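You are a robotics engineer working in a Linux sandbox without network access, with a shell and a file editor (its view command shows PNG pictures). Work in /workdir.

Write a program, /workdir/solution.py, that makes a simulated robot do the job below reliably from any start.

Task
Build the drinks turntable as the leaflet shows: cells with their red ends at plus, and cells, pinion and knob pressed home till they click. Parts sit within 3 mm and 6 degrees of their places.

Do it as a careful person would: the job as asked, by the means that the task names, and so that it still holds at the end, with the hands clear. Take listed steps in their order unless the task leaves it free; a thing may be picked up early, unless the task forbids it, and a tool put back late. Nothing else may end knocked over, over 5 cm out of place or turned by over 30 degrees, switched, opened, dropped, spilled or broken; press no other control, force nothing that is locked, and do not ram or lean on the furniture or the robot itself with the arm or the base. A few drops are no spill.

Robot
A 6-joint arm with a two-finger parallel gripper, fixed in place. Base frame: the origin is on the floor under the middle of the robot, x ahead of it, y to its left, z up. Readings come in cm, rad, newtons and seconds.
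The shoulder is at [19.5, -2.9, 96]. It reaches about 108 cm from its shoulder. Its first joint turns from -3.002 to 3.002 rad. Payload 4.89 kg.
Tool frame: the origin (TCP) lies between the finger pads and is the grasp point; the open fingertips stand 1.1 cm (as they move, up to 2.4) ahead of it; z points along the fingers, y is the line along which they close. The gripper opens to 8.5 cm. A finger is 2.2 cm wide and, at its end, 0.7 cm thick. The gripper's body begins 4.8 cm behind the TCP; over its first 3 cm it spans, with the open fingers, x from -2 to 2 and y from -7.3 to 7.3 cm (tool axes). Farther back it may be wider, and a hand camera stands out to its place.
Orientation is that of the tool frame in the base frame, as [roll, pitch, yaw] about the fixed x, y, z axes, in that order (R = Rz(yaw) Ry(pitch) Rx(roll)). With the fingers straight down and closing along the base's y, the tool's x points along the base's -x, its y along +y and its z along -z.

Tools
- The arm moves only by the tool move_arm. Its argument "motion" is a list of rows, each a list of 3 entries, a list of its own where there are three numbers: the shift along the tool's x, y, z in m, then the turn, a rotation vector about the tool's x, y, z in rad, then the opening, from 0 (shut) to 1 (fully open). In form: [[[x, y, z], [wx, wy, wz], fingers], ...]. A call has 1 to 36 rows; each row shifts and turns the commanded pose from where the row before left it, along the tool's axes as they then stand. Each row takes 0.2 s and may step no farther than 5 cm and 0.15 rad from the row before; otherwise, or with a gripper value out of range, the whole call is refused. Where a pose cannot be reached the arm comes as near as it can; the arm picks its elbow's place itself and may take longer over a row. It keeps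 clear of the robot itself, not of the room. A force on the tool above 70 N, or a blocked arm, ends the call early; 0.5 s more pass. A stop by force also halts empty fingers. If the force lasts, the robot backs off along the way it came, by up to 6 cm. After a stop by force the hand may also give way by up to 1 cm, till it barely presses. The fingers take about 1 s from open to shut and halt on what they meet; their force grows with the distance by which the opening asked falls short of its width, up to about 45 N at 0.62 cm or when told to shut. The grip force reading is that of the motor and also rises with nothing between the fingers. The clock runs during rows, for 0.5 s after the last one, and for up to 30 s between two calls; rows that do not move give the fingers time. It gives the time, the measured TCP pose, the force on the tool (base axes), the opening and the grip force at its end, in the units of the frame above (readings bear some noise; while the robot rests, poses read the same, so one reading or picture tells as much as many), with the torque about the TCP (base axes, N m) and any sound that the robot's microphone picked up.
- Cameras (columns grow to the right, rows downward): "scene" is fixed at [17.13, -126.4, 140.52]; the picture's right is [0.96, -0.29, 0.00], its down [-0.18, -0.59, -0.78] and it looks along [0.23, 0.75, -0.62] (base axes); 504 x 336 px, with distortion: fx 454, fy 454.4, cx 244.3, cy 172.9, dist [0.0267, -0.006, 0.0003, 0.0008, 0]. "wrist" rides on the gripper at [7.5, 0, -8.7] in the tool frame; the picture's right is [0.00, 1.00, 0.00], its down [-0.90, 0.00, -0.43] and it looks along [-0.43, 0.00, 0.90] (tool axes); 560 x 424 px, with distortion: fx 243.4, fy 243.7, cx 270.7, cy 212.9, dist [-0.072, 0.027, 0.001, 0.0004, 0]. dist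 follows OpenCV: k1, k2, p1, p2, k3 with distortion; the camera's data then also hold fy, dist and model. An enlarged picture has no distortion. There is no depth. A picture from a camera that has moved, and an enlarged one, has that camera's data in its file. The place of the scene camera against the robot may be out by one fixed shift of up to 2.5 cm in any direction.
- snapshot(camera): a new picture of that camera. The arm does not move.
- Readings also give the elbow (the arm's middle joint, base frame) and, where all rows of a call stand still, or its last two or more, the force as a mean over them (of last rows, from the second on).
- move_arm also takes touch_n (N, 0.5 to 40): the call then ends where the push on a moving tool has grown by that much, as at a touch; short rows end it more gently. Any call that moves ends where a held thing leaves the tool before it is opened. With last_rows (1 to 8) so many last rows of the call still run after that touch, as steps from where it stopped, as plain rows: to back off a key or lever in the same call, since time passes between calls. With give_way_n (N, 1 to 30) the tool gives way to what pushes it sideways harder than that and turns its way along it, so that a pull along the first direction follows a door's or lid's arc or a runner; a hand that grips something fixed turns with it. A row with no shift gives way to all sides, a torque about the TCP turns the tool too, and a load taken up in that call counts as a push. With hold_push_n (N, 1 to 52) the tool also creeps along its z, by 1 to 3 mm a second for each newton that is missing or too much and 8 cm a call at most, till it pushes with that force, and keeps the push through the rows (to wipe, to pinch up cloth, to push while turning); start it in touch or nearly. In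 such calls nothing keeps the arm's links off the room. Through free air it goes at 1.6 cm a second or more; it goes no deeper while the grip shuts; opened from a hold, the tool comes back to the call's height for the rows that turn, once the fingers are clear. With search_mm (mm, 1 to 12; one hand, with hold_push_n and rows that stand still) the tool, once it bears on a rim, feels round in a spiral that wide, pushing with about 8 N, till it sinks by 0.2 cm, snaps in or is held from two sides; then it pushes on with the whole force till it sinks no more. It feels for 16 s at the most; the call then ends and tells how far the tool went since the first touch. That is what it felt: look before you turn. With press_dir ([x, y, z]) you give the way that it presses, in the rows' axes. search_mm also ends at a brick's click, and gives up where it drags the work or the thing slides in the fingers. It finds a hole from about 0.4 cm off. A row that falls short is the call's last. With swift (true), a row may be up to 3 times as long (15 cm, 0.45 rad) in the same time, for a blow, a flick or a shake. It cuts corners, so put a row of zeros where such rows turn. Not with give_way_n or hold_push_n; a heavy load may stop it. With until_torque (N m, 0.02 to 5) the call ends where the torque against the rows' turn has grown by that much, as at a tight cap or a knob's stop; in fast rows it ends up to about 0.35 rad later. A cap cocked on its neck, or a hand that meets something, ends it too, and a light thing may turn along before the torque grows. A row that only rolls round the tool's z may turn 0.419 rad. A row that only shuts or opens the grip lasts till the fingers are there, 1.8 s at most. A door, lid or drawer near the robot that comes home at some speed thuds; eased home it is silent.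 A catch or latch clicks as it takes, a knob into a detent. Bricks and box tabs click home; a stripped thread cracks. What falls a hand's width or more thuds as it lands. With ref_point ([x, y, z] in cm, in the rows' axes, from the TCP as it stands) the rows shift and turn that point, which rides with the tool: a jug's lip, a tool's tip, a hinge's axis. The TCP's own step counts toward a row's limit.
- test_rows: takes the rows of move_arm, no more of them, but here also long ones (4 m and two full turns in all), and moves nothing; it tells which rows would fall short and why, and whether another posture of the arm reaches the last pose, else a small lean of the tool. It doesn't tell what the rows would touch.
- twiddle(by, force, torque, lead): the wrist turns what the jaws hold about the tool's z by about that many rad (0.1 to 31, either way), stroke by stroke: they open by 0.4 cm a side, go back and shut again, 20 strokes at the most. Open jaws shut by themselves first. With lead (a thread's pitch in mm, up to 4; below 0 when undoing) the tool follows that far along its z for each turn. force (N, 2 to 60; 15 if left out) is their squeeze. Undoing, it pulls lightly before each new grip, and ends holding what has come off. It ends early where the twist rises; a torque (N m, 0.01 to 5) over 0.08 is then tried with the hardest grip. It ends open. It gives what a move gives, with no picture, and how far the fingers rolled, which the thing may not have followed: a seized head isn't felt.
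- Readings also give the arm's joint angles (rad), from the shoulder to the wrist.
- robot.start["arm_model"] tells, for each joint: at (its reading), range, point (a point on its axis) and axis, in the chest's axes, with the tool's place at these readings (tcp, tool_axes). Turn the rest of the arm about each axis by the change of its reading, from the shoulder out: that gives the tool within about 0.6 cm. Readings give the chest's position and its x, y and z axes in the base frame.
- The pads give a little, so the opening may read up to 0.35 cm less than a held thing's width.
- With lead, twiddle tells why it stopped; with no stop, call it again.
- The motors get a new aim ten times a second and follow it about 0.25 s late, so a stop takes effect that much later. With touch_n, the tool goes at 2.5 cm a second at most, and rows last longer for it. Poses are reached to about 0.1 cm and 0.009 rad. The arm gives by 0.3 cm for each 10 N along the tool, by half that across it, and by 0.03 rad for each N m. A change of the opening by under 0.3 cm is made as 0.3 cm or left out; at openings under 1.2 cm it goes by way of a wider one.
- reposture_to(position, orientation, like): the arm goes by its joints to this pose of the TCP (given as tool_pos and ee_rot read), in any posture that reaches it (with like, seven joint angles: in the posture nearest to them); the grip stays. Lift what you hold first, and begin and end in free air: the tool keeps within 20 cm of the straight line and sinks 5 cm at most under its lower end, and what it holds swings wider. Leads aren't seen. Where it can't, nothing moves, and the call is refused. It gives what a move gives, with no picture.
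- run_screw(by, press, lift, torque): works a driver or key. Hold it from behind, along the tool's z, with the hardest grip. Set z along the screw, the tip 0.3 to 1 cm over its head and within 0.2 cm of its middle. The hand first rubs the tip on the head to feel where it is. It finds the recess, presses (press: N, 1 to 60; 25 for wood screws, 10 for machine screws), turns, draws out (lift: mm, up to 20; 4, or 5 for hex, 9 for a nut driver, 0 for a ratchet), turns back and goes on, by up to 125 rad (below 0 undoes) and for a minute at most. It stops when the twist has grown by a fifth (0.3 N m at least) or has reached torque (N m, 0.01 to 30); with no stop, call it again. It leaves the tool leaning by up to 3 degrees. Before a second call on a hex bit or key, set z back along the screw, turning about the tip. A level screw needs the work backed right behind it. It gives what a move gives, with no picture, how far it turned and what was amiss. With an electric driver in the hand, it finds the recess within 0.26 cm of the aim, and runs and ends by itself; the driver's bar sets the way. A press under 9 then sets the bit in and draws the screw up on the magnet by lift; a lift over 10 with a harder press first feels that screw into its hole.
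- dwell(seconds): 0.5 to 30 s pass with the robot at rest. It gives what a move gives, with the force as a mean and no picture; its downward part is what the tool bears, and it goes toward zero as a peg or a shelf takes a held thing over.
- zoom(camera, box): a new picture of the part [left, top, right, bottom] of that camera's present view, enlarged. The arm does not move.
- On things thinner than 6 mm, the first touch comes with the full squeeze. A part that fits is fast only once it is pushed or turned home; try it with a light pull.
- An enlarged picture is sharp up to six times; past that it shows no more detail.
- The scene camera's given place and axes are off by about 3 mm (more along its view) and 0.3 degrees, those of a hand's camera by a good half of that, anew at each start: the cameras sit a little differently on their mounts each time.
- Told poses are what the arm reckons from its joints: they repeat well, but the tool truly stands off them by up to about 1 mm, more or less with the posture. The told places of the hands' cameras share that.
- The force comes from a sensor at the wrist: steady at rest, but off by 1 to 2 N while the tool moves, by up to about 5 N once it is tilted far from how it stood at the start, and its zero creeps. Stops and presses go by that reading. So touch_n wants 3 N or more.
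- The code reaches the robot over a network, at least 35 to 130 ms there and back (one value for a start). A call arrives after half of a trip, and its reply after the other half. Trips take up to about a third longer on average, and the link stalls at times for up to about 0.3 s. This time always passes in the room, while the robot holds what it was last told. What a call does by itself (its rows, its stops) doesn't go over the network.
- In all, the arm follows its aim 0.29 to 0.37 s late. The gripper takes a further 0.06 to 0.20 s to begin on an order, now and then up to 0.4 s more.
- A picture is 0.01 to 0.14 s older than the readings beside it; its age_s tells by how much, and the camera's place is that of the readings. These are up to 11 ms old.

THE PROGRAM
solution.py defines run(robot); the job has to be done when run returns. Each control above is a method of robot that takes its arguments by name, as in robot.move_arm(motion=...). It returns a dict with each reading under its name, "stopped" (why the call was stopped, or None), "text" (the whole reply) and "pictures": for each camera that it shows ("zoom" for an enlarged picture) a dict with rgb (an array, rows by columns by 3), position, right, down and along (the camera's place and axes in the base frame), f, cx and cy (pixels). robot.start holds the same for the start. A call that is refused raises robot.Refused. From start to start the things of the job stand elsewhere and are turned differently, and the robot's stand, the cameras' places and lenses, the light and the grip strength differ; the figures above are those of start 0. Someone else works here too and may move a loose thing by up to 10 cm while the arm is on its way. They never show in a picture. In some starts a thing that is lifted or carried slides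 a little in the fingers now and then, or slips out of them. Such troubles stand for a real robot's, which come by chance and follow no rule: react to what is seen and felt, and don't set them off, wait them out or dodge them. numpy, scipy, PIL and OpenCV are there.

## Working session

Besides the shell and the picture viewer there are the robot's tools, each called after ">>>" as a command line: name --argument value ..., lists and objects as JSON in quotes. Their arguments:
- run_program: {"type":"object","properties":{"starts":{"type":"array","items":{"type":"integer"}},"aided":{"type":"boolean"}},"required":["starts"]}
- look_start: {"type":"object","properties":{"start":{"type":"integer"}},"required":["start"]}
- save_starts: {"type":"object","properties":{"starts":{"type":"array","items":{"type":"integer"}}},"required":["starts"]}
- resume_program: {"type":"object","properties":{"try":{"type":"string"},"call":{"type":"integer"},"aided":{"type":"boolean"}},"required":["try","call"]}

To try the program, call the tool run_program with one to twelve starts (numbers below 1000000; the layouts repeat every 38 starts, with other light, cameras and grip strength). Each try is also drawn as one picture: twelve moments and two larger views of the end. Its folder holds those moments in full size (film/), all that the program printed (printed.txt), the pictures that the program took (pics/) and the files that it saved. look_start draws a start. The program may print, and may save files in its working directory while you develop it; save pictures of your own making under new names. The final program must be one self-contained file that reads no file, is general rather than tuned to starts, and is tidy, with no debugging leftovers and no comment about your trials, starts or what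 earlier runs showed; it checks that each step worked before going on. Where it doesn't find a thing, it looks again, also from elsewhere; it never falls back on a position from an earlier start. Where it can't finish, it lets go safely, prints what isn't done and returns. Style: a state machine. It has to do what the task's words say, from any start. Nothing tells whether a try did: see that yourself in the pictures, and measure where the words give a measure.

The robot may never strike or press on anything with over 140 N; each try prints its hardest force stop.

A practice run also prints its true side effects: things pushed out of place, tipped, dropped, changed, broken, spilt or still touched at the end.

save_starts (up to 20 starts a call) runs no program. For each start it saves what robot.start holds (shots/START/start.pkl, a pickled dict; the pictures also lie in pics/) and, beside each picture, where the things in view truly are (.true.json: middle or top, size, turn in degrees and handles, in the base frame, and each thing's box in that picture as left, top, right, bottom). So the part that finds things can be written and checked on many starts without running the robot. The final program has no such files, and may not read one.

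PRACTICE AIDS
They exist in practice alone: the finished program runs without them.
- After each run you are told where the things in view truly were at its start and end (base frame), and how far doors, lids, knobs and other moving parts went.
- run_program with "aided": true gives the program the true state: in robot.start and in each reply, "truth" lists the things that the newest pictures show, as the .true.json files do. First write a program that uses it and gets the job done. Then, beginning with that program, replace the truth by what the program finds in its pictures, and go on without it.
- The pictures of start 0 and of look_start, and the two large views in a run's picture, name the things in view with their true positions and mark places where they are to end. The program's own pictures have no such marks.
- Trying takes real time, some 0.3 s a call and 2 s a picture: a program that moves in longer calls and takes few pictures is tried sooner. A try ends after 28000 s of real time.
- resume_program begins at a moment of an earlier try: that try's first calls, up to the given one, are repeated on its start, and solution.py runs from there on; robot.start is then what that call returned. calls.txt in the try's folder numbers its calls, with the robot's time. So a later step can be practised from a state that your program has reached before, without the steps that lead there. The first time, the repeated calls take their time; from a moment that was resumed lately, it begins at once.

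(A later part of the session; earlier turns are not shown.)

```bash
cd /workdir && cat src/e_* src/f_* src/g_*
```

```text
# ---------------------------------------------------------------- the loose parts' shapes


class Shape:
    """A solid turned about its z axis.

    profile: (radius, z) from bottom to top. lines: the circles that show as lines on it.
    teeth: their count, root radius, tip radius and height, for a gear.
    """

    def __init__(self, profile, lines, teeth=None, spacing=0.1):
        self.profile = np.array(profile, float)
        self.lines = lines
        self.teeth = teeth
        self.spacing = spacing
        self.radius = teeth[2] if teeth else self.profile[:, 0].max()
        self.bottom, self.top = self.profile[0, 1], self.profile[-1, 1]
        self.middle = np.array([0, 0, (self.bottom + self.top) / 2])
        self.size = float(np.hypot(self.radius, (self.top - self.bottom) / 2))

    def points(self):
        """Points on the solid's surface."""
        spacing = 4 * self.spacing
        corners = np.insert(self.profile, 1, 0, axis=1)
        rings = np.vstack([polygon_outline(corners, spacing)[0], corners])
        rims = [(self.radius, 0, self.teeth[3])] if self.teeth else []
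        return np.vstack([circle_outline(r, z, spacing)[0] for r, _, z in [*rings, *rims]])

    def hides(self, points, eye):
        """Which of the points the solid hides from the eye; all in its own frame."""
        steps = np.geomspace(0.05, 2 * self.size, 28)[:, None, None]
        way = points + steps * unit(eye - points)
        heights = self.profile[:, 1] + 1e-4 * np.arange(len(self.profile))
        radius = np.interp(way[..., 2], heights, self.profile[:, 0], left=0, right=0)
        within = (way[..., 2] > self.bottom + 0.01) & (way[..., 2] < self.top - 0.01)
        return np.any(within & (np.hypot(way[..., 0], way[..., 1]) < radius - 0.012), axis=0)

    def silhouette(self, eye):
        """The lines along which the solid's surface turns away from the eye."""
        a, b = self.profile[:-1], self.profile[1:]
        normals = unit((b - a)[:, ::-1] * [1, -1])
        far, heading = np.hypot(*eye[:2]), heading_of(eye)
        pieces = []
        for (r0, z0), (r1, z1), (out, up) in zip(a, b, normals):
            toothed = self.teeth and z1 <= self.teeth[3]
            cosine = (out * r0 - up * (eye[2] - z0)) / max(out * far, 1e-6)
            if abs(cosine) < 1 and np.hypot(r1 - r0, z1 - z0) > 0.3 and not toothed:
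                for side in (1, -1):
                    radial = level(heading + side * np.arccos(cosine))
                    pieces.append(polygon_outline([r0 * radial + z0 * UP, r1 * radial + z1 * UP], self.spacing))
        for (r, z), before, after in zip(b[:-1], normals[:-1], normals[1:]):
            if (r, z) not in self.lines and not (self.teeth and z <= self.teeth[3]):
                points, tangents = circle_outline(r, z, self.spacing)
                reach = np.column_stack([points[:, :2] @ eye[:2] / r - r, np.full(len(points), eye[2] - z)])
                edge = (reach @ before) * (reach @ after) < 0
                pieces.append((points[edge], tangents[edge]))
        return pieces

    def teeth_outline(self):
        """The teeth's edges on the gear's upper face, and their tips on its lower face."""
        count, root, tip, height = self.teeth
        next_root = turn(2 * np.pi / count * UP) @ [root, -0.075, height]
        tooth = [polygon_outline([[root, -0.075, height], [tip, -0.04, height], [tip, 0.04, height],
                                  [root, 0.075, height], next_root], 1.0),
                 polygon_outline([[tip, -0.04, 0], [tip, 0.04, 0]], 1.0)]
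        points, tangents = joined(tooth)
        turns = [turn(heading * UP) for heading in headings(count)]
        return joined((points @ t.T, tangents @ t.T) for t in turns)

    def outline(self, view, pose, teeth=True):
        """The visible lines of the solid, as points and tangents in its own frame."""
        eye = pose.inverse()(view.camera.p)
        pieces = self.silhouette(eye) + [circle_outline(r, z, self.spacing) for r, z in self.lines]
        if self.teeth and teeth:
            points, tangents = self.teeth_outline
            facing = np.sum(unit(points[:, :2]) * unit(eye - points)[:, :2], axis=1)
            shown = (points[:, 2] > 0) | (facing > 0.25)
            if eye[2] < 0:
                points = points * [1, 1, -1] + self.teeth[3] * UP
            pieces.append((points[shown], tangents[shown]))
        points, tangents = joined(pieces)
        shown = ~self.hides(points, eye)
        return points[shown], tangents[shown]

    def plain_outline(self, view, pose):
        return self.outline(view, pose, teeth=False)


class Dish(Shape):
    """A flat cylinder with a thin rim round a sunken mat."""

    def __init__(self, radius, height, inner, mat):
        super().__init__([(0, 0), (radius, 0), (radius, height), (0, height)],
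                         [(radius, height), (inner, height)], spacing=0.3)
        self.inner, self.mat = inner, mat

    def mat_outline(self, view, pose):
        eye = pose.inverse()(view.camera.p)
        points, tangents = circle_outline(*self.mat, self.spacing)
        at_rim = points + (eye - points) * (self.top - self.mat[1]) / max(eye[2] - self.mat[1], 0.1)
        shown = np.hypot(at_rim[:, 0], at_rim[:, 1]) < self.inner - 0.1
        return points[shown], tangents[shown]

    def outline(self, view, pose, teeth=True):
        return joined([super().outline(view, pose), self.mat_outline(view, pose)])


def gear_shape(count, hub, height, bore):
    root, tip, face, bevel = 0.05 * count - 0.1, 0.05 * count + 0.088, 0.8, 0.15
    top = [(hub, height - bevel), (hub - bevel, height)]
    return Shape([(0, 0), (root, 0), (root, face), (hub, face), *top, (0, height)],
                 [*top, (bore, height), (hub, face), (bore, 0)], (count, root, tip, face))


PINION_SHAPE = gear_shape(22, 0.70, 2.0, 0.28)
BLUE_SHAPE = gear_shape(28, 0.75, 2.0, 0.33)
LARGE_SHAPE = gear_shape(42, 1.00, 2.5, 0.435)
KNOB_SHAPE = Shape([(0, 0), (1.18, 0), (1.2, 0.03), (1.2, 1.85), (1.189, 1.907), (1.156, 1.956),
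                    (1.107, 1.989), (1.05, 2.0), (0, 2.0)], [(0.32, 0)])
CELL_SHAPE = Shape([(0, -2.51), (0.66, -2.51), (0.727, -2.44), (0.727, 2.35), (0.7, 2.385), (0.25, 2.385),
                    (0.25, 2.52), (0, 2.52)], [(0.727, 0.93), (0.25, 2.52)])
ROLLER_SHAPE = Shape([(0, -1.3), (0.3, -1.3), (0.3, -0.65), (0.95, -0.65), (1.05, -0.55), (1.05, 0.55),
                      (0.95, 0.65), (0.3, 0.65), (0.3, 1.3), (0, 1.3)], [])
PLATTER_SHAPE = Dish(9.0, 3.2, 8.665, (7.94, 2.04))


def fit_shape(views, shape, pose, free, slack):
    """Fits a shape that lies within about slack cm of the pose."""
    scale = views[-1].scale_at(pose.p)
    tight = max(1.0, scale * (0.015 if len(views) == 1 else 0.04))
    fine = max(3, 1.5 * tight)
    coarse = [r for r in slack * scale * np.array([1, 0.6, 0.35]) if r > fine] + [fine]
    pose = fit_outline(views, shape.plain_outline, pose, free, coarse).pose
    if shape.teeth:
        pose = best_tooth_phase(views[-1], shape, pose)
        free = np.vstack([free, freedoms(turns=[pose.axis])])
    return fit_outline(views, shape.outline, pose, free, [fine] * 3 + [max(2, 1.3 * tight)], tight)


def best_tooth_phase(view, shape, pose):
    def score(turned):
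        _, pixels, normals = drawn(view, turned, *shape.outline(view, turned))
        if len(pixels) == 0:
            return 0
        strength = edge_strengths(view, pixels, normals, 1.5)[0].max(axis=1)
        return np.mean(strength / (strength + 3 * EDGE_CONTRAST))

    pitch = 2 * np.pi / shape.teeth[0]
    return max((Pose(pose.p, pose.R @ turn(k * pitch * UP)) for k in np.arange(-0.5, 0.5, 1 / 12)), key=score)
# ---------------------------------------------------------------- the hand's camera

FREE_SIGHT = 0.18


class Eyes:
    """Aims the hand's camera, takes pictures and learns how the camera really sits.

    The camera's told pose is the tool's pose, then the mount, then a drift in base axes.
    """

    def __init__(self, robot, arm):
        self.robot, self.arm = robot, arm
        self.lens = robot.start['pictures']['wrist']
        self.mount = arm.pose.inverse() @ View(self.lens).told
        self.drift = Pose(np.zeros(3))
        self.seat = self.mount
        self.cast = np.zeros(3, np.float32)
        self.pairs = []

    def seated(self, view):
        """Gives a view its tool pose and its camera's true pose."""
        view.tool = Pose(view.told.p - self.drift.p, self.drift.R.T @ view.told.R) @ self.mount.inverse()
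        view.camera = view.tool @ self.seat
        return view

    def taken(self, picture):
        view = View(picture)
        view.opening, view.cast = self.arm.opening, self.cast
        self.pairs.append((self.arm.pose, view.told))
        return self.seated(view)

    def viewpoint(self, target, distance, swivel=0.0, slant=0.0, aside=FREE_SIGHT):
        """A tool pose within reach from which the camera sees the target clear of the fingers.

        The camera lies swivel rad round from the robot's side and looks down at aside + slant.
        """
        kinematics = self.arm.kinematics
        axes = hand_down(kinematics.towards_robot(target) + swivel, -slant)
        sight = axes @ [-np.sin(aside), 0, np.cos(aside)]
        return kinematics.leaned(Pose(target - distance * sight - axes @ self.seat.p, axes), target, 1.2)

    def whole(self):
        return self.taken(self.robot.snapshot(camera='wrist')['pictures']['wrist'])

    def enlarged(self, target, radius):
        """An enlarged picture that holds a ball round the target."""
        frame = View(self.lens)
        frame.camera = self.arm.pose @ self.seat
        sideways = frame.camera.R.T[:2]
        corners = frame.project(target + radius * np.vstack([sideways, -sideways]))
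        share = np.clip(np.max(np.ptp(corners, axis=0) / frame.size), 1 / 6, 0.98)
        half = share * frame.size / 2
        middle = np.clip((corners.min(axis=0) + corners.max(axis=0)) / 2, half, frame.size - half)
        box = [float(v) for v in (*(middle - half), *(middle + half))]
        return self.taken(self.robot.zoom(camera='wrist', box=box)['pictures']['zoom'])

    def learn_drift(self):
        """Splits the told camera poses seen so far into a mount and a drift."""
        def unpack(x):
            return self.mount @ Pose(x[:3], turn(x[3:6])), Pose(x[6:9], turn(x[9:]))

        def misses(x):
            mount, drift = unpack(x)
            rows = [x[6:9] / 0.3, x[9:] / 0.01]
            for tool, told in self.pairs:
                camera = tool @ mount
                rows += [(camera.p + drift.p - told.p) / 0.015,
                         rotvec_of(drift.R @ camera.R @ told.R.T) / 0.0005]
            return np.concatenate(rows)

        self.mount, self.drift = unpack(least_squares(misses, np.zeros(12), loss='soft_l1').x)

    def learn_cast(self, view, base):
        """Takes the base's deck for grey."""
        deck = np.median((view.colours(base(grid([0, 0, 0], 5, 0.5))) + view.cast).reshape(-1, 3), axis=0)
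        self.cast = deck - deck.mean()

    def calibrate(self, sightings):
        """Finds the camera's true seat from several (view, base pose) of the base at rest.

        Returns the base's pose and how many pixels the marks miss their edges by.
        """
        data = []
        for view, pose in sightings:
            points, pixels, normals = drawn(view, pose, *marks_outline())
            offsets, weights = nearest_edges(view, pixels, normals, 2.0)
            good = weights > 0
            data.append((view, points[good], (pixels + normals * offsets[:, None])[good], normals[good]))
        self.learn_drift()
        self.learn_cast(*sightings[0])

        def adopt(x):
            self.seat = self.mount @ Pose(x[:3], turn(x[3:6]))
            return nudged(sightings[0][1], x[6:] @ STANDING)

        def misses(x):
            base = adopt(x)
            rows = [x[:3] / 0.2, x[3:6] / 0.004]
            for view, points, pixels, normals in data:
                rows.append(np.sum((self.seated(view).project(base(points)) - pixels) * normals, axis=1) / 3)
            return np.concatenate(rows)

        solved = least_squares(misses, np.zeros(10), x_scale=[1] * 3 + [0.02] * 3 + [1] * 3 + [0.05])
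        return adopt(solved.x), 3 * float(np.sqrt(np.mean(solved.fun[6:] ** 2)))
# ---------------------------------------------------------------- finding parts by colour

MAP_STEP = 0.2
RED = (5, 16, 0.35)
ORANGE = (52, 11, 0.42)
BRASS = (75, 13, 0.25)
GEAR_BLUE = (228, 16, 0.25)
CELL_BLUE = (212, 16, 0.25)


def tints(tones):
    """Red over green and green over blue."""
    return tones[..., :2] - tones[..., 1:]


def colour_share(tint, colour):
    """How well tints match a colour, given as its hue, the hue's spread and its least strength."""
    hue, spread, least = colour
    off = np.degrees(wrap(np.arctan2(tint[..., 1], tint[..., 0]) - np.radians(hue)))
    return np.clip((np.linalg.norm(tint, axis=-1) - least) / 0.2, 0, 1) * np.exp(-0.5 * (off / spread) ** 4)


def ring_mean(image, inner, outer):
    steps = MAP_STEP * np.arange(-int(outer / MAP_STEP), int(outer / MAP_STEP) + 1)
    radius = np.hypot(*np.meshgrid(steps, steps))
    kernel = ((radius >= inner) & (radius <= outer)).astype(np.float32)
    return cv2.filter2D(image.astype(np.float32), -1, kernel / kernel.sum())


class TableMap:
    """A picture laid out flat on a grid of points on the ground, with a score for each kind of part.

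    hides(points, eye) tells which points something stands in front of.
    """

    def __init__(self, view, points, hides):
        self.view, self.points = view, points
        coarse = points[::4, ::4] + UP
        clear = view.inside(view.project(coarse), 4) & ~view.behind_fingers(coarse)
        clear &= (unit(view.camera.p - coarse)[..., 2] > 0.55) & ~hides(coarse, view.camera.p)
        clear = cv2.erode(clear.astype(np.uint8), np.ones((3, 3), np.uint8))
        self.seen = np.kron(clear, np.ones((4, 4)))[:len(points), :len(points)] > 0
        self.tint = tints(self.tones_at(1.1))

    def tones_at(self, height):
        return self.view.colours(self.points + height * UP)

    def spot(self, colour, inner, outer):
        share = colour_share(self.tint, colour)
        return ring_mean(share, 0, inner) - ring_mean(share, outer, outer + 0.8)

    def knob(self):
        return self.spot(RED, 1.15, 1.7) - 4 * ring_mean(colour_share(self.tint, CELL_BLUE), 0, 1.8)

    def blue_gear(self):
        return self.spot(GEAR_BLUE, 1.3, 1.9) - 2 * ring_mean(colour_share(self.tint, RED), 0, 2.2)

    def pinion(self):
        return self.spot(BRASS, 1.05, 1.6)

    def roller(self):
        return self.spot(ORANGE, 0.7, 1.6)

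    def cell(self):
        """Red beside blue; the score peaks at the cell's middle."""
        red, blue = (ring_mean(colour_share(self.tint, c), 0, 0.5) for c in (RED, CELL_BLUE))
        best = np.zeros_like(red)
        for heading in headings(36):
            def at(image, along):
                return np.roll(image, np.round(-along * level(heading)[:2] / MAP_STEP).astype(int), (0, 1))

            parts = [at(red, 1.7), at(blue, 0.2), at(blue, -1.8)]
            best = np.maximum(best, 0.5 * (np.min(parts, axis=0) + np.mean(parts, axis=0)))
        return best

    def large_gear(self):
        """A dark bore in a cream disc that is lighter and warmer than its ground."""
        top, disc = self.tones_at(2.5).mean(axis=2), self.tones_at(0.8)
        bore = ring_mean(top, 0.55, 0.9) - ring_mean(top, 0, 0.3)
        cream = disc.mean(axis=2) + 2 * np.minimum(tints(disc)[..., 1], 0.1)
        step = ring_mean(cream, 1.3, 1.9) - ring_mean(cream, 2.3, 2.9)
        plain = np.linalg.norm(ring_mean(tints(disc), 0, 1.9), axis=2) < 0.2
        return plain * np.sqrt(np.clip(bore / 0.6, 0, 1) * np.clip(step / 0.3, 0, 1))

    def platter(self):
        """A dark mat inside a lighter ring."""
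        light = self.tones_at(2.0).mean(axis=2)
        dark = np.clip((np.median(light[self.seen]) - light) / 0.9, 0, 1) if self.seen.any() else 0 * light
        return ring_mean(dark, 6.8, 7.6) - ring_mean(dark, 8.1, 8.6) / 2 - ring_mean(dark, 9.5, 10.5) / 2

    def plainness(self):
        """One on bare ground, below zero at an edge."""
        tones = cv2.GaussianBlur(self.tones_at(0), (0, 0), 1.2)
        return 1 - cv2.morphologyEx(tones, cv2.MORPH_GRADIENT, np.ones((5, 5), np.uint8)).max(axis=2) / 0.1


def mean_score(maps, scorer):
    """A score averaged over the maps that show each point; zero where none does."""
    return sum(scorer(m) * m.seen for m in maps) / np.maximum(sum(m.seen.astype(float) for m in maps), 1)


def spots(maps, scorer, apart, least):
    """The places (point, score) where the maps agree on a part, the likeliest first."""
    scores = cv2.GaussianBlur(mean_score(maps, scorer), (0, 0), 1.0).ravel()
    keep = scores > least
    return strongest(maps[0].points.reshape(-1, 3)[keep], scores[keep], apart, 10)


def redness_ahead(view, pose):
    """Above zero where a cell at this pose shows red at its front end and blue at its back."""
    steps = np.linspace(1.2, 2.1, 5)[:, None] * pose.axis
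    beside = np.linspace(-0.4, 0.4, 5)[:, None, None] * np.cross(pose.axis, unit(view.camera.p - pose.p))
    front, back = (tints(view.colours(pose.p + side * steps + beside))[..., 0] for side in (1, -1))
    return min(front.mean(), -back.mean())
```

```bash
cd /workdir && cat src/h_* src/i_*
```

```text
# ---------------------------------------------------------------- what stands in the hand's way


def raised_points(view, others, table):
    """Points above the table, from the corners of one picture matched in pictures beside it."""
    corners = cv2.goodFeaturesToTrack(view.brightness, 900, 0.02, 4)
    if corners is None:
        return np.zeros((0, 3))
    steps = np.arange(-4, 5)
    patches = corners + np.stack(np.meshgrid(steps, steps), -1).reshape(-1, 2)

    def pattern(picture, pixels):
        values = picture.sample(pixels, picture.brightness)
        values -= values.mean(axis=1, keepdims=True)
        return values / (np.linalg.norm(values, axis=1, keepdims=True) + 0.01)

    own = pattern(view, patches)
    ground = view.on_plane(patches, table) - view.camera.p
    depth = view.camera.p[2] - table
    shares = 1 / np.linspace(0.92, depth / max(depth - 27, 10), 70)
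    match = np.array([np.min([np.sum(own * pattern(other, other.project(view.camera.p + share * ground)), axis=1)
                              for other in others], axis=0) for share in shares])
    best = match.argmax(axis=0)
    rival = np.where(np.abs(np.arange(len(shares))[:, None] - best) > 4, match, 0).max(axis=0)
    points = view.camera.p + shares[best, None] * ground.mean(axis=1)
    sure = (match.max(axis=0) > 0.85) & (match.max(axis=0) > rival + 0.15) & ~view.behind_fingers(points)
    return points[sure & (points[:, 2] > table + 1.5)]


class Slope:
    """A leaning sheet, such as a leaflet, that stands on the table."""

    def __init__(self, points, table):
        middle = points.mean(axis=0)
        normal = np.linalg.svd(points - middle, full_matrices=False)[2][2]
        normal *= np.sign(normal[2])
        along = unit(np.cross(UP, normal))
        upward = np.cross(normal, along)
        self.frame = Pose(middle - upward * (middle[2] - table) / upward[2],
                          np.column_stack([along, upward, normal]))
        local = self.frame.inverse()(points)
        self.low = np.array([local[:, 0].min() - 3.5, 0])
        self.high = np.array([local[:, 0].max() + 3.5, max(local[:, 1].max() + 3, 33)])

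    def points(self):
        x, y = np.meshgrid(*(np.linspace(a, b, int(b - a) + 1) for a, b in zip(self.low, self.high)))
        return self.frame(np.column_stack([x.ravel(), y.ravel(), np.zeros(x.size)]))

    def hides(self, points, eye):
        points, eye = self.frame.inverse()(points), self.frame.inverse()(eye)
        behind = points[..., 2] * eye[2] < 0
        met = eye + (points - eye) * eye[2] / np.where(behind, eye[2] - points[..., 2], 1)[..., None]
        return behind & np.all((met[..., :2] > self.low + [3.5, 0]) & (met[..., :2] < self.high - [3.5, 0]), axis=-1)


def find_slopes(points, table):
    """The leaning sheets among raised points."""
    chance = np.random.default_rng(0)
    slopes = []
    while len(points) >= 30:
        a, b, c = points[chance.integers(len(points), size=(3, 400))]
        normals = np.cross(b - a, c - a)
        normals /= np.linalg.norm(normals, axis=1, keepdims=True) + 1e-9
        on = np.abs(normals @ points.T - np.sum(normals * a, axis=1, keepdims=True)) < 0.6
        on = max(on * ((np.abs(normals[:, 2:]) > 0.2) & (np.abs(normals[:, 2:]) < 0.85)), key=np.sum)
        if on.sum() < 30:
            break
        near = np.linalg.norm(points[on, None] - points[on], axis=2) < 12
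        groups = connected_components(near, directed=False)[1]
        sheet = points[on][groups == np.bincount(groups).argmax()]
        if len(sheet) >= 30:
            slopes.append(Slope(sheet, table))
        points = points[~on]
    return slopes


def with_margin(points, margin):
    return np.column_stack([points, np.full(len(points), margin)])


class Hand:
    """The gripper at some opening, with its camera and, if it counts, what it holds (shape, pose)."""

    CAMERA_AND_WRIST = np.array([[[3, -3, -15], [11, 3, -7]], [[-5, -5, -32], [5, 5, -16]]], float)

    def __init__(self, opening, load=None):
        self.boxes = np.vstack([hand_boxes(opening), self.CAMERA_AND_WRIST])
        self.load = load
        corners = [corner for low, high in self.boxes for corner in itertools.product(*zip(low, high))]
        self.hull = np.vstack([corners] + ([load[1](load[0].points)] if load else []))

    def hang(self, axes):
        """How far below the TCP the hand ends when the tool has these axes."""
        return float(-np.min(self.hull @ axes[2]))

    def clearance(self, things, tool):
        """The least gap between the hand and things (x, y, z, margin)."""
        things = things[np.hypot(*(things[:, :2] - tool.p[:2]).T) < 24 + 12 * np.hypot(*tool.axis[:2])]
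        if len(things) == 0:
            return np.inf
        points = tool.inverse()(things[:, :3])
        gaps = np.maximum(self.boxes[:, :1] - points, points - self.boxes[:, 1:]).max(axis=2).min(axis=0)
        if self.load:
            shape, held = self.load
            x, y, z = held.inverse()(points).T
            beyond = [np.hypot(x, y) - shape.radius, shape.bottom - z, z - shape.top]
            gaps = np.minimum(gaps, np.max(beyond, axis=0))
        return float(np.min(gaps - things[:, 3]))
# ---------------------------------------------------------------- the kinds of part and their seats

LEANS = (0, 0.1, -0.1, 0.2, -0.2)
PITCHES = (0, 0.15, -0.15, 0.3, -0.3, 0.5, -0.5, 0.7, 0.9)


@dataclass
class Grasp:
    """A tool pose at which to shut the fingers, the part's width there and the room left beside it."""

    tool: Pose
    width: float
    room: float = 1.3

    @property
    def opening(self):
        return self.width + self.room


def pinch(tips, axes, width):
    """The grasp whose shut fingertips come to a point."""
    return Grasp(Pose(tips - axes[:, 2] * tip_reach(width), axes), width)


@dataclass(eq=False)
class Kind:
    """A kind of part.

    width: its thickness between the fingers. tips: where on it the fingertips go.
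    entry: how far above its seat it first meets the base. catch: from how far above
    its seat it may need a push. clicks: whether it has to be pressed home.
    """

    name: str
    shape: Shape
    scorer: object
    width: float
    tips: float
    entry: float
    catch: float = 0.3
    clicks: bool = False

    pace = 3.0
    rooms = (1.3, 0.7)
    tilts = (0, 0.4, 0.8)

    def resting(self, ground, axis):
        """The pose in which the part, with its axis so, rests over a point of the ground."""
        pose = along_axis(np.zeros(3), axis)
        middle, lowest = pose(self.shape.middle), pose(self.shape.points)[:, 2].min()
        return pose.shifted(ground - [middle[0], middle[1], lowest])

    def odd_guesses(self, ground):
        """Poses in which the part may have come to rest after a fall."""
        usual = self.guesses(ground)[0].axis
        slants = [angle_between(usual, UP) + tilt for tilt in self.tilts]
        return [self.resting(ground, np.cos(slant) * UP + np.sin(slant) * level(heading))
                for slant in slants for heading in headings(1 + int(24 * abs(np.sin(slant))))]

    def sections(self):
        """The places on its axis at which the part is at its widest."""
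        return [self.shape.teeth[3] / 2 if self.shape.teeth else self.shape.middle[2]]

    def rough_grasps(self, part):
        """Pinches across the part's widest section, however it lies: enough to lay it down anew."""
        width, ground = 2 * self.shape.radius, part(self.shape.points)[:, 2].min()
        sideways = level(heading_of(part.axis) + np.pi / 2)
        for spin, pitch, section in itertools.product(headings(24), PITCHES, self.sections()):
            y = turn(spin * part.axis) @ sideways
            axes = hand_down(heading_of(y) + np.pi / 2) @ turn([-np.arcsin(y[2]), 0, 0]) @ turn([0, pitch, 0])
            centre = part([0, 0, section])
            corner = FINGER_HALF_WIDTH * abs(axes[2, 0]) + (width / 2 + 1.4) * abs(y[2])
            past = min(0.5, (centre[2] - ground - corner - 0.15) / abs(axes[2, 2]))
            if abs(y[2]) < 0.3 and past > 0.15:
                yield pinch(centre + past * axes[:, 2], axes, width)

    def aligned(self, axes, held, seat):
        """The tool pose, with axes near the given ones, that puts the held part in the seat."""
        axis = axes @ held.axis
        axes = turn(swing(axis, seat.axis * np.sign(axis @ seat.axis))) @ axes
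        return Pose(seat.p - axes @ held.p, axes)

    def held_by(self, tool, part):
        """The part's pose in the hand once the fingers have shut."""
        return tool.inverse() @ part

    def pads(self, tool):
        return tool([0, 0, tip_reach(self.width) - 0.5])

    def fit_in_hand(self, view, pose):
        fit = fit_shape([view], self.shape, pose, SHIFTING_FREELY, 0.2)
        tilted = fit_shape([view], self.shape, fit.pose, freedoms(np.eye(3), [view.tool.R[:, 1]]), 0.1)
        return tilted if tilted.support > fit.support + 0.1 else fit

    def right_way_round(self, view, pose):
        return True


class Standing(Kind):
    """Stands on its foot and goes onto an upright shaft."""

    tilts = (0, 0.3, 0.6, 1.0, 1.57, 2.1, 2.7, np.pi)

    def guesses(self, ground):
        return [Pose(ground)]

    def misfit(self, axis):
        """How far an axis is from the way the part should lie to be taken to its seat."""
        return angle_between(axis, UP)

    def grasps(self, part):
        """The grasps with which the part could be seated."""
        if self.misfit(part.axis) < 0.6:
            for heading, pitch in itertools.product(headings(24), LEANS):
                tips = part.p + part.axis * (self.tips + FINGER_HALF_WIDTH * abs(pitch))
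                yield pinch(tips, turn(swing(UP, part.axis)) @ hand_down(heading, pitch), self.width)

    def places(self, held, seat):
        """The tool poses that put the held part in the seat."""
        return [self.aligned(hand_down(heading), held, seat) for heading in headings(24)]


class Capped(Standing):
    """A knob, whose ends differ only by the bore in its foot."""

    def right_way_round(self, view, pose):
        eye = pose.inverse()(view.camera.p)
        if eye[2] < self.shape.top + 0.2 * np.linalg.norm(eye):
            return True
        rings = np.array([[radius * level(h) + self.shape.top * UP for h in headings(12)] for radius in (0.2, 0.6)])
        middle, round_it = view.colours(pose(rings))[..., 0]
        return np.quantile(middle, 0.3) > np.median(round_it) - 0.3


class Rimmed(Standing):
    """A wide dish that is pinched by its rim, with one fingertip down on its floor."""

    pace = 1.5
    rooms = (1.0,)
    tilts = (0, 0.15, 0.3, 0.45)

    def grasps(self, part):
        radius, upright = self.shape.radius - self.width / 2, turn(swing(UP, part.axis))
        for heading, side, lean in itertools.product(headings(36), (1, -1), np.arange(0, 0.2, 0.03)):
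            axes = turn(lean * level(heading + np.pi / 2)) @ hand_down(heading + side * np.pi / 2)
            yield pinch(part.p + upright @ (radius * level(heading) + self.tips * UP), upright @ axes, self.width)

    def rough_grasps(self, part):
        return []

    def held_by(self, tool, part):
        pads = self.pads(tool)
        sag = 0.035 * unit(np.cross(UP, part.p - pads))
        return tool.inverse() @ part.turned(swing(part.axis, -tool.axis) + sag, pads)

    def fit_in_hand(self, view, pose):
        """Follows the mat's dark edge first, with the dish hinged between the fingers."""
        shape, pads, (x, y, z) = self.shape, self.pads(view.tool), view.tool.R.T
        fits = []
        for guess in (pose.turned(sag * x, pads) for sag in (0, 0.03, -0.03)):
            for shifts, turns, reaches in (([], [x, z], [12, 6]), ([z], [x, y, z], [6, 3])):
                free = freedoms(shifts, turns, guess.p - pads)
                guess = fit_outline([view], shape.mat_outline, guess, free, reaches, contrast=0.06).pose
            fits.append(fit_outline([view], shape.outline, guess, freedoms(np.eye(3), [x, y]), [3, 3, 2, 2]))
        return best_fit(fits)


class Lying(Kind):
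    """Lies on its side and is pinched across its middle."""

    offsets = (0, 0.35, -0.35)
    directions = (1, -1)

    def guesses(self, ground):
        return [self.resting(ground + 0.3 * UP, level(heading))
                for heading in headings(48)[:48 // len(self.directions)]]

    def misfit(self, axis):
        return abs(angle_between(axis, UP) - np.pi / 2)

    def grasps(self, part):
        for side, roll, pitch, offset in itertools.product((1, -1), LEANS, LEANS, self.offsets):
            x = side * part.axis
            axes = hand_down(heading_of(x), np.arcsin(x[2])) @ turn([roll, 0, 0]) @ turn([0, pitch, 0])
            yield pinch(part.p + offset * part.axis + self.tips * axes[:, 2], axes, self.width)

    def places(self, held, seat):
        side = np.sign(held.axis[0])
        return [self.aligned(hand_down(heading_of(side * direction * seat.axis)), held, seat)
                .turned(roll * seat.axis, seat.p) for direction in self.directions for roll in LEANS]


class Polarised(Lying):
    """A cell, which goes in only one way round."""

    offsets = (0,)
    directions = (1,)
    tilts = (0, 0.3, -0.3, 0.6, -0.6)

    def sections(self):
        return [0, 0.7, -0.7, 1.4, -1.4, 2.1, -2.1, 2.7, -2.7]

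    def right_way_round(self, view, pose):
        return redness_ahead(view, pose) > 0.05


CELL = Polarised('cell', CELL_SHAPE, TableMap.cell, width=1.45, tips=0.45, entry=1.35, catch=0.85, clicks=True)
PINION = Standing('pinion', PINION_SHAPE, TableMap.pinion, width=1.4, tips=1.0, entry=1.2, catch=0.45, clicks=True)
BLUE_GEAR = Standing('blue gear', BLUE_SHAPE, TableMap.blue_gear, width=1.5, tips=1.0, entry=1.4)
LARGE_GEAR = Standing('large gear', LARGE_SHAPE, TableMap.large_gear, width=2.0, tips=1.1, entry=1.95)
ROLLER = Lying('roller', ROLLER_SHAPE, TableMap.roller, width=2.1, tips=0.55, entry=1.55)
PLATTER = Rimmed('platter', PLATTER_SHAPE, TableMap.platter, width=0.34, tips=2.0, entry=1.8, catch=0.35)
KNOB = Capped('knob', KNOB_SHAPE, TableMap.knob, width=2.4, tips=0.6, entry=1.1, catch=0.45, clicks=True)


@dataclass(eq=False)
class Step:
    """One part to be fitted. The seat, and the pose in which it was seen there, are in the base's frame."""

    kind: Kind
    seat: Pose
    seen: Pose = None
    clicked: bool = False
    setbacks: int = 0


def leaflet_steps():
    cells = [Step(CELL, along_axis([0, y, 1.05], [1, 0, 0])) for y in (4.7, -4.7)]
    gears = [Step(kind, Pose([x, 0, 0])) for kind, x in ((PINION, 6.0), (BLUE_GEAR, 3.5), (LARGE_GEAR, 0))]
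    rollers = [Step(ROLLER, along_axis(6.8 * level(h) + 1.6 * UP, level(h))) for h in headings(4) + np.pi / 4]
    return cells + gears + rollers + [Step(PLATTER, Pose([0, 0, 1.0])), Step(KNOB, Pose(KNOB_SEAT))]


def meshing_turn(gear, pose, mate, mate_pose):
    """The least turn about the upright that brings a gear's teeth between those of its mate."""
    line = heading_of(pose.p - mate_pose.p)
    phase = (mate_pose.heading - line) * mate.teeth[0] + (pose.heading - line - np.pi) * gear.teeth[0]
    return wrap(np.pi - phase) / gear.teeth[0]
```

```bash
cd /workdir && cat src/j_*
```

```text
# ---------------------------------------------------------------- the job

USUAL_TABLE_HEIGHT = 74.0
SEARCH_RADIUS = 46.0
CARRY_HEIGHT = 6.0
GOOD_FIT = 0.55
SURE_FIT = 0.7
FEELING_FORCE = 6.0
FIRM_FORCE = 14.0
GRIPPED_FORCE = 25.0
PRESSING_FORCE = 55.0
SEAT_TOLERANCE = 0.25
TILT_TOLERANCE = np.radians(5)
MOST_SETBACKS = 8


class State(enum.Enum):
    FIND_BASE = enum.auto()
    CALIBRATE = enum.auto()
    SURVEY = enum.auto()
    FIND_PART = enum.auto()
    GRASP = enum.auto()
    CARRY = enum.auto()
    INSERT = enum.auto()
    CHECK = enum.auto()
    PRESS = enum.auto()
    RECOVER = enum.auto()
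    SET_DOWN = enum.auto()
    FINISH = enum.auto()
    DONE = enum.auto()


class Builder:
    """The state machine. Each state is a method that returns the next state or raises a Setback."""

    def __init__(self, robot):
        self.robot = robot
        self.arm = Arm(robot)
        self.kinematics = self.arm.kinematics
        self.eyes = Eyes(robot, self.arm)
        self.steps = leaflet_steps()
        self.calibrated = False
        self.base = None
        self.slopes = None
        self.fixtures = np.zeros((0, 4))
        self.loose = []
        self.target = None
        self.target_view = None
        self.held = None
        self.picked_at = None

    def run(self):
        state = State.FIND_BASE
        while state is not State.DONE:
            try:
                state = getattr(self, state.name.lower())()
            except (Setback, self.robot.Refused) as trouble:
                print(f'{self.kind.name}, {state.name.lower().replace("_", " ")}: {trouble}')
                self.step.setbacks += 1
                hopeless = state is State.FINISH or self.step.setbacks > MOST_SETBACKS + 3
                state = State.DONE if hopeless else State.RECOVER
        missing = [step.kind.name for step in self.steps if step.seen is None]
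        print('Not fitted: ' + ', '.join(missing) if missing else 'The turntable is built.')

    # ------------------------------------------------------------ what is known

    @property
    def step(self):
        return next((step for step in self.steps if step.seen is None), self.steps[-1])

    @property
    def kind(self):
        return self.step.kind

    @property
    def seat(self):
        return self.base @ self.step.seat

    @property
    def table(self):
        return USUAL_TABLE_HEIGHT if self.base is None else self.base.p[2] - DECK_HEIGHT

    def things(self):
        """All that the hand should keep clear of, but for the part that it is after."""
        things = [self.fixtures]
        if self.base is not None:
            things.append(with_margin(self.base(base_points()), 0))
        things += [with_margin((self.base @ step.seat)(step.kind.shape.points), 0)
                   for step in self.steps if step.seen is not None]
        things += [with_margin(spot.pose(spot.kind.shape.points), 0.15)
                   for spot in self.loose if spot.score > 0.55 and spot is not self.target]
        return np.vstack(things)

    def on_base(self, point, margin=0.0):
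        x, y, _ = self.base.inverse()(point)
        on_tab = abs(x) < TAB_HALF_WIDTH + margin and -TAB_END - margin < y < 0
        return on_tab or np.hypot(x, y) < DECK_RADIUS + margin

    # ------------------------------------------------------------ moving and looking

    def travel(self, goal):
        """Goes up, across and down to the goal, as high as it takes to keep clear."""
        arm, things = self.arm, self.things()
        load = self.held and (self.kind.shape, self.held)
        opening = arm.opening if load else max(arm.opening, arm.width)
        hang = tip_reach(opening)
        if load:
            hang = max(hang, self.held(self.kind.shape.points)[:, 2].max())
        lowest = max(arm.aim.p[2], goal.p[2], self.table + CARRY_HEIGHT + hang)
        for z in lowest + np.arange(0, 30, 1.5):
            way = self.kinematics.line(arm.aim.at_height(z), goal.at_height(z), 3)
            if all(clearance(things, pose, opening, load) > 0.8 for pose in way):
                break
        arm.move(arm.aim.at_height(z), goal.at_height(z), goal, step=self.kind.pace if load else 4)

    def look_from(self, target, distance, swivel=0.0, slant=0.0, aside=FREE_SIGHT):
        """Brings the camera to see the target, from the asked side or the nearest one with room."""
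        things = self.things()
        if self.held is None:
            self.arm.width = FULL_OPENING
        for farther, round_by in itertools.product((0, 5, 10, 20), (0, 0.7, -0.7, 1.4, -1.4)):
            pose = self.eyes.viewpoint(target, distance + farther, swivel + round_by, slant, aside)
            if self.kinematics.can_reach(pose) and clearance(things, pose, FULL_OPENING) > 1.5:
                return self.travel(pose)
        raise Setback('there is no room to look from')

    def sight_marks(self, swivel=0.0, slant=0.0):
        """Looks at the deck and renews the base's pose. Gives the view, or None without the marks."""
        self.look_from(self.base.p, 23, swivel, slant)
        view = self.eyes.enlarged(self.base.p, 7.8)
        fit = fit_marks(view, self.base)
        if fit.support < 0.6 or fit.count < 50:
            return None
        self.base = fit.pose
        return view

    def sight_tab(self):
        """Renews the base's pose from its tab. Tells whether it was seen."""
        tab = self.base(KNOB_SEAT)
        self.look_from(tab, 24, aside=0.05)
        fit = fit_tab(self.eyes.enlarged(tab, 4.5), self.base)
        if fit.support > 0.6:
            self.base = fit.pose
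        return fit.support > 0.6

    def sight_base(self):
        may_be_covered = self.kind in (PLATTER, KNOB)
        return bool(self.kind is not KNOB and self.sight_marks()) or (may_be_covered and self.sight_tab())

    def base_guesses(self):
        """Places to look for the base: where it was, where the scene camera sees it, then all round."""
        if self.base is not None:
            yield self.base.p
        origin = self.kinematics.origin * [1, 1, 0] + (self.table + DECK_HEIGHT) * UP
        centres = grid(origin, 110, 1.0).reshape(-1, 3)
        centres = centres[np.abs(np.linalg.norm(centres - origin, axis=1) - 70) < 35]
        scene = View(self.robot.snapshot(camera='scene')['pictures']['scene'])
        yield from (pose.p for pose in base_candidates(scene, centres, 1.0)[:3])
        middle = heading_of(np.array(self.robot.start['tool_pos']) - origin)
        for offset in (0, 0.3, 0.6, 0.9, 1.2, 0.45, -0.3, -0.6, -0.9, -1.2):
            yield origin + 75 * level(middle + offset)

    def update_loose(self, views, centre, half):
        """Renews the loose parts known in a square of the table, or of the deck, from pictures of it."""
        maps = [TableMap(view, centre, half, self.slopes) for view in views]
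        wanted = {step.kind for step in self.steps if step.seen is None}
        on_deck = centre[2] > self.table + 1

        def in_sight(spot):
            i, j = np.round((spot.pose.p - centre + half)[:2] / MAP_STEP).astype(int)
            border = spot.kind.shape.size / MAP_STEP
            if not border < min(i, j) <= max(i, j) < len(maps[0].seen) - border:
                return False
            return self.on_base(spot.pose.p) == on_deck and any(m.seen[i, j] for m in maps)

        def fitted(spot):
            return any(flat_distance(self.base(step.seat.p), spot.pose.p) < step.kind.shape.size * 0.8
                       for step in self.steps if step.seen is not None and step.kind is spot.kind)

        found = loose_parts(maps, [kind for kind in KINDS if kind in wanted])
        self.loose = ([spot for spot in self.loose if not in_sight(spot)]
                      + [spot for spot in found if in_sight(spot) and not fitted(spot)])

    def candidates(self):
        def merit(spot):
            return spot.score - 0.03 * max(0.0, flat_distance(spot.pose.p, self.base.p) - 34)

        return sorted((spot for spot in self.loose if spot.kind is self.kind and merit(spot) > 0.2),
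                      key=merit, reverse=True)

    def identify(self, spot):
        """Looks closely at a spot. Gives the fit of the wanted part there, or None."""
        kind, shape = self.kind, self.kind.shape
        ground = spot.pose.at_height(self.base.p[2] if self.on_base(spot.pose.p) else self.table).p
        view = self.eyes.enlarged(spot.pose(shape.middle), shape.size + 1.3)
        guesses = [pose for pose in kind.guesses(ground) if kind.right_way_round(view, pose)]
        fits = []
        for pose in slide_outline(view, shape.plain_outline, guesses, 1.0)[:3] if guesses else []:
            spin = [UP] if isinstance(kind, Lying) else []
            fits.append(fit_shape([view], shape, pose, freedoms(np.eye(3), spin), 0.25))
        fit = max(fits, key=lambda fit: fit.support, default=None)
        log('identify', kind.name, spot.pose.p.round(1), round(spot.score, 2), fit and (fit.pose.p.round(2), round(fit.support, 2), fit.count))
        keep('identify', kind.name, view, fit and fit.pose)
        if fit is None or fit.support < GOOD_FIT or not kind.right_way_round(view, fit.pose):
            return None
        self.target_view = view
        return fit

    def measure_in_hand(self):
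        """Renews the part's pose in the fingers, in which it may have slid."""
        kind, shape = self.kind, self.kind.shape
        middle = (self.arm.pose @ self.held)(shape.middle)
        view = self.eyes.whole() if kind is PLATTER else self.eyes.enlarged(middle, shape.size + 0.6)
        expected, (_, y, z) = view.tool @ self.held, view.tool.R.T
        fit = Fit(expected, 0.0, 0)
        for pitch, slide in itertools.product((0, 0.15, -0.15, 0.3, -0.3), (0, 0.3, 0.6, -0.3)):
            guess = expected.turned(pitch * y, kind.pads(view.tool)).shifted(slide * z)
            fit = max(fit, kind.fit_in_hand(view, guess), key=lambda fit: fit.support)
            if fit.support > SURE_FIT:
                break
        was, self.held = self.held, view.tool.inverse() @ fit.pose
        log('in hand', self.held.p.round(3), self.held.axis.round(3), 'was', was.p.round(3), round(fit.support, 2), fit.count)
        keep('hand', self.kind.name, view, fit.pose, view.tool @ was)
        if fit.support < 0.45:
            self.held = was
            raise Setback('the part does not show in the fingers as it should')

    def confirm_base(self):
        """With the part over its seat, sharpens the base's pose. Tells whether it is where it was."""
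        if self.kind is PLATTER:
            return True
        if self.kind is KNOB:
            view = self.eyes.enlarged(self.seat.p + UP, 2.0)
            fit = refit_knob_shaft(view, self.base)
        else:
            view = self.eyes.enlarged(self.seat.p, 8.0)
            fit = refit_marks(view, self.base)
        log('confirm', (fit.pose.p - self.base.p).round(3), round(fit.support, 2), fit.count)
        keep('confirm', self.kind.name, view, fit.pose)
        if fit.support > GOOD_FIT:
            self.base = fit.pose
        return fit.support > GOOD_FIT or fit.count == 0

    def seated_pose(self, step, views):
        """The pose, in the base's frame, in which views show a step's part in its seat, or None."""
        seat, shape = self.base @ step.seat, step.kind.shape
        fit = fit_shape(views, shape, seat, freedoms(np.eye(3), across(seat.axis)), 0.25)
        miss = np.linalg.norm(fit.pose(shape.middle) - seat(shape.middle))
        tilt = angle_between(fit.pose.axis, seat.axis)
        log('seated', step.kind.name, self.base.inverse()(fit.pose.p).round(2), 'miss %.2f tilt %.1f' % (miss, np.degrees(tilt)), round(fit.support, 2), fit.count)
        keep('seated', step.kind.name, views, fit.pose, seat)
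        good = fit.support > SURE_FIT and miss < SEAT_TOLERANCE + 0.1 * (step.kind is PLATTER) and tilt < TILT_TOLERANCE
        return self.base.inverse() @ fit.pose if good and step.kind.right_way_round(views[0], fit.pose) else None

    # ------------------------------------------------------------ choosing a grasp

    def strain(self, things, tool, opening, height):
        """How awkward a tool pose is that the hand comes down to from a height; inf if it won't do."""
        if not self.kinematics.can_reach(tool) or not self.kinematics.can_reach(tool.shifted(height * UP), 0.6):
            return np.inf
        room = clearance(things, tool, opening)
        roll = abs(self.kinematics.solve(tool)[2])
        lean = angle_between(tool.axis, -UP)
        return np.inf if room < 0 else 2 * max(0.0, 1 - room / 0.6) ** 2 + 6 * lean + 0.03 * roll ** 2

    def best_place(self, things, held, start):
        """The least awkward tool pose (strain, pose) that seats a part held so, coming from start."""
        kind, heading = self.kind, self.kinematics.split(start)[1]
        return min(((self.strain(things, place, kind.width + 0.8, kind.entry + 1)
                     + 0.2 / kind.pace * abs(self.kinematics.split(place)[1] - heading), place)
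                    for place in kind.places(held, self.seat)), key=lambda item: item[0])

    def best_grasp(self, part):
        """The tool pose and opening with which the part can be both taken and seated most easily."""
        kind, things = self.kind, self.things()
        options = sorted(((self.strain(things, grasp, kind.width + gap, 0) + (gap < 1) * 0.3, grasp, kind.width + gap)
                          for grasp in kind.grasps(part) for gap in ((1.0,) if kind is PLATTER else (1.3, 0.7))),
                         key=lambda item: item[0])
        best = (np.inf, None, None)
        for strain, grasp, opening in options:
            if strain >= best[0] - 0.1:
                break
            strain += self.best_place(things, kind.held_by(grasp, part), grasp)[0]
            best = min(best, (strain, grasp, opening), key=lambda item: item[0])
        if best[1] is None:
            raise Setback('there is no room or reach to take the part and seat it')
        log('grasp', round(best[0], 2), best[1].p.round(1), best[1].axis.round(2), best[2])
        return best[1:]

    # ------------------------------------------------------------ pushing

    def push_down(self, floor, limit):
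        """Lowers the tool in small steps, giving way to side forces, till it pushes with limit(gap).

        floor: the tool's height with the part home. Returns the gap that is left to it.
        """
        arm, zero = self.arm, self.arm.force
        for _ in range(60):
            gap, push = arm.pose.p[2] - floor, arm.force - zero
            if abs(push).max() > 2: log('   gap %.2f' % gap, push.round(1), arm.clicks)
            if push[2] > limit(gap) or gap < -0.35:
                break
            side = np.sign(push[:2]) * np.maximum(np.abs(push[:2]) - 1, 0)
            arm.nudge(np.r_[np.clip(0.012 * side, -0.06, 0.06), -0.18 if push[2] < FIRM_FORCE else -0.25])
        arm.nudge((arm.pose.p[2] - arm.aim.p[2]) * UP * (push[2] > 3))
        return gap

    def let_go(self):
        self.arm.set_fingers(max(self.kind.width + 0.8, 1.3))
        self.held = None
        self.arm.rise(3)

    # ------------------------------------------------------------ the states

    def find_base(self):
        for guess in self.base_guesses():
            self.look_from(guess, 40)
            view = self.eyes.whole()
            for rough in base_candidates(view, grid(guess, 16, 0.4).reshape(-1, 3), 0.4)[:2]:
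                fit = fit_outline([view], base_silhouette, rough, SLIDING, [6, 4, 2, 2])
                if fit.support < 0.4:
                    continue
                known, self.base = self.base, fit.pose
                if self.sight_base():
                    return State.CHECK if self.calibrated else State.CALIBRATE
                self.base = known
        raise Setback('the base is nowhere to be seen')

    def calibrate(self):
        sightings = []
        for swivel, slant in ((0, 0), (0, 0.5), (2.1, 0), (-2.1, 0), (0, -0.25)):
            view = self.sight_marks(swivel, slant)
            if view is None:
                raise Setback('the base\'s marks do not show')
            sightings.append((view, self.base))
        self.base, miss = self.eyes.calibrate(sightings)
        log('calibrated', self.base.p.round(2), np.degrees(self.base.heading).round(1), self.eyes.seat.p.round(2), round(miss, 2))
        if miss > 1.0:
            raise Setback('the views of the base do not agree')
        self.calibrated = True
        return State.SURVEY

    def survey(self):
        centre = self.base.p - DECK_HEIGHT * UP
        inward = self.kinematics.towards_robot(centre) + 0.6 * self.step.setbacks
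        ahead, aside = level(inward), level(inward + np.pi / 2)
        views, raised = [], []
        for along in (-15, 2, 19):
            trio = []
            for shift in (0 * ahead, 5 * aside, 5 * ahead):
                self.look_from(centre + along * ahead + shift, 45, aside=0.25)
                trio.append(self.eyes.whole())
            raised.append(raised_points(trio[0], trio[1:], self.table))
            views += trio[:2]
        raised = np.vstack(raised)
        raised = raised[np.hypot(*(raised - centre)[:, :2].T) > DECK_RADIUS + 1]
        self.slopes = find_slopes(raised, self.table)
        self.fixtures = with_margin(np.vstack([raised[raised[:, 2] > self.table + 5]]
                                              + [slope.points() for slope in self.slopes]), 0.8)
        self.update_loose(views, centre, SEARCH_RADIUS + 4 * self.step.setbacks)
        log('survey', [(s.frame.p.round(0), s.low.round(0), s.high.round(0)) for s in self.slopes], [(s.kind.name, round(s.score, 2)) for s in self.loose if s.score > 0.45])
        keep('survey', '', views, raised)
        return State.FIND_PART

    def find_part(self):
        shape = self.kind.shape
        for _ in range(6):
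            if not self.candidates():
                break
            self.target = self.candidates()[0]
            aimed = self.target.pose(shape.middle)
            self.look_from(aimed, max(21, 3.1 * shape.radius), aside=0.1)
            ground = self.base.p[2] if self.on_base(aimed) else self.table
            self.update_loose([self.eyes.whole()], np.r_[aimed[:2], ground], shape.size + 13)
            near = [spot for spot in self.candidates() if flat_distance(spot.pose.p, aimed) < 2]
            if near:
                self.target = near[0]
                fit = self.identify(self.target)
                if fit:
                    self.target.pose = fit.pose
                    return State.GRASP
                self.loose.remove(self.target)
        raise Setback('the part is not where it was looked for')

    def grasp(self):
        arm, kind, shape, rough = self.arm, self.kind, self.kind.shape, self.target.pose
        grasp, arm.width = self.best_grasp(rough)
        self.travel(grasp.shifted(3 * UP))
        view = self.eyes.whole() if kind is PLATTER else self.eyes.enlarged(rough(shape.middle), shape.size + 0.8)
        turns = across(rough.axis) if isinstance(kind, Lying) else []
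        last = fit_shape([view], shape, rough, freedoms(np.eye(3)[:2], turns), 0.35)
        fit = fit_shape([self.target_view, view], shape, rough.towards(last.pose, 0.5), freedoms(np.eye(3), turns), 0.3)
        log('hover', last.pose.p.round(2), round(last.support, 2), fit.pose.p.round(2), fit.pose.axis.round(3), round(fit.support, 2))
        keep('hover', kind.name, [self.target_view, view], fit.pose)
        if fit.support < GOOD_FIT or last.support < 0.35:
            raise Setback('the part no longer lies where it was seen')
        part = self.target.pose = fit.pose
        grasp = grasp.turned(swing(rough.axis, part.axis), rough.p).shifted(part.p - rough.p)
        arm.close_in(grasp, 2.9, 2.0)
        on_floor = kind is PLATTER
        touched = arm.feel_down(arm.pose.p[2] - grasp.p[2] + 0.5 * on_floor)
        short = arm.pose.p[2] - grasp.p[2]
        log('down', touched, (arm.pose.p - grasp.p).round(2))
        if touched and short > 0.3:
            raise Setback('the fingers met something on their way down')
        if touched and not on_floor:
            arm.nudge(0.12 * UP)
        arm.set_fingers(0)
        log('grip', arm.opening, arm.reading['grip_force'])
        if not kind.holds(arm.opening):
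            raise Setback(f'the fingers shut to {arm.opening:.1f} cm')
        self.held, self.picked_at = kind.held_by(arm.pose, part), arm.pose
        self.loose.remove(self.target)
        arm.rise(1.5, step=0.3)
        return State.CARRY

    def carry(self):
        kind = self.kind
        if kind is PLATTER:
            self.measure_in_hand()
        strain, place = self.best_place(self.things(), self.held, self.arm.aim)
        if np.isinf(strain):
            raise Setback('there is no room or reach to seat the part as it is held')
        self.travel(place.shifted((kind.entry + (3.0 if kind is KNOB else 1.0)) * UP))
        if not self.confirm_base():
            return State.CARRY if self.sight_base() and self.tally() else State.SET_DOWN
        return State.INSERT

    def tally(self):
        self.step.setbacks += 1
        return self.step.setbacks < MOST_SETBACKS

    def insert(self):
        arm, step, kind = self.arm, self.step, self.kind
        self.measure_in_hand()
        place = kind.aligned(arm.aim.R, self.held, self.seat)
        mate = self.steps[self.steps.index(step) - 1]
        if kind.shape.teeth and mate.kind.shape.teeth:
            spin = meshing_turn(kind.shape, place @ self.held, mate.kind.shape, self.base @ mate.seen)
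            place = place.turned(spin * UP, self.seat.p)
        arm.move(place.shifted((kind.entry + 0.9) * UP), step=1)
        arm.close_in(place, kind.entry + 0.75, kind.entry + 0.15)
        log('entry', (arm.pose.p - place.p).round(2), place.axis.round(2))
        clicks = arm.clicks

        def limit(gap):
            if gap > kind.catch or not kind.clicks:
                return FEELING_FORCE
            return FIRM_FORCE if arm.clicks > clicks else GRIPPED_FORCE

        gap = self.push_down(place.p[2], limit)
        step.clicked = arm.clicks > clicks
        log('inserted', round(gap, 2), step.clicked)
        if gap > kind.catch:
            raise Setback(f'the part stops {gap:.1f} cm above its seat')
        self.let_go()
        return State.PRESS if kind.clicks and not step.clicked else State.CHECK

    def press(self):
        """Presses the part home with the shut fingertips."""
        arm, kind, seat = self.arm, self.kind, self.seat
        top = seat.p + UP * (kind.shape.radius if isinstance(kind, Lying) else kind.shape.top)
        tool = Pose(top - arm.aim.axis * tip_reach(0), arm.aim.R)
        tool = self.kinematics.leaned(tool, top, 1.0)
        arm.move(tool.shifted(2.5 * UP))
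        arm.set_fingers(0)
        arm.close_in(tool, 2.0, kind.catch + 0.3)
        clicks = arm.clicks
        gap = self.push_down(tool.p[2], lambda _: FIRM_FORCE if arm.clicks > clicks else PRESSING_FORCE)
        self.step.clicked = arm.clicks > clicks or abs(gap) < 0.2
        log('pressed', round(gap, 2), arm.clicks > clicks)
        arm.rise(3)
        return State.CHECK

    def check(self):
        """Looks whether the part at hand sits in its seat; before the platter, whether all others do."""
        step = self.step
        if not self.sight_base():
            return State.FIND_BASE if self.tally() else State.FINISH
        last_open = self.steps[(self.steps.index(step) + 1) % len(self.steps)].kind is PLATTER
        checked = [other for other in self.steps if other is step or last_open and other.seen is not None]
        centre = np.mean([self.base(other.seat(other.kind.shape.middle)) for other in checked], axis=0)
        views = {other: [] for other in checked}
        for slant in (0, 0.4):
            self.look_from(centre, max(23, 3.2 * step.kind.shape.radius), slant=slant, aside=0.1)
            for other in checked:
                shape = other.kind.shape
                views[other].append(self.eyes.enlarged(self.base(other.seat(shape.middle)), shape.size + 0.6))
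        for other in checked:
            other.seen = self.seated_pose(other, views[other])
        if step.seen is not None and step.kind.clicks and not step.clicked:
            step.seen = None
            return State.PRESS if self.tally() else State.FINISH
        if all(other.seen is not None for other in self.steps):
            return State.FINISH
        if any(other.seen is None for other in checked):
            self.step.clicked = False
            self.look_from(self.base.p, 30, aside=0.1)
            view = self.eyes.whole()
            self.update_loose([view], self.base.p, 18)
            self.update_loose([view], self.base.p - DECK_HEIGHT * UP, 24)
            if not self.tally():
                return State.FINISH
        return State.FIND_PART if self.candidates() else State.SURVEY

    def recover(self):
        arm = self.arm
        if self.held is not None and not self.kind.holds(arm.opening):
            self.held = None
        if self.held is None:
            arm.set_fingers(max(arm.opening, self.kind.width + 0.8))
        arm.rise(2)
        if self.held is not None:
            return State.SET_DOWN if self.step.setbacks % 3 == 0 or self.step.setbacks > MOST_SETBACKS else State.CARRY
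        if self.step.setbacks > MOST_SETBACKS:
            return State.FINISH
        if not self.calibrated:
            return State.FIND_BASE
        return State.SURVEY if self.slopes is None else State.CHECK

    def set_down(self):
        """Puts the held part back where it was taken from, to begin again."""
        self.travel(self.picked_at.shifted(1.5 * UP))
        self.arm.feel_down(2.0, touch=5)
        self.loose.append(Spot(self.kind, self.arm.pose @ self.held, 1.0))
        self.let_go()
        return State.FINISH if self.step.setbacks > MOST_SETBACKS else State.CHECK

    def finish(self):
        self.arm.width = FULL_OPENING
        self.arm.move(self.arm.aim.at_height(max(self.arm.aim.p[2], self.table + 25)))
        return State.DONE


def run(robot):
    Builder(robot).run()
```

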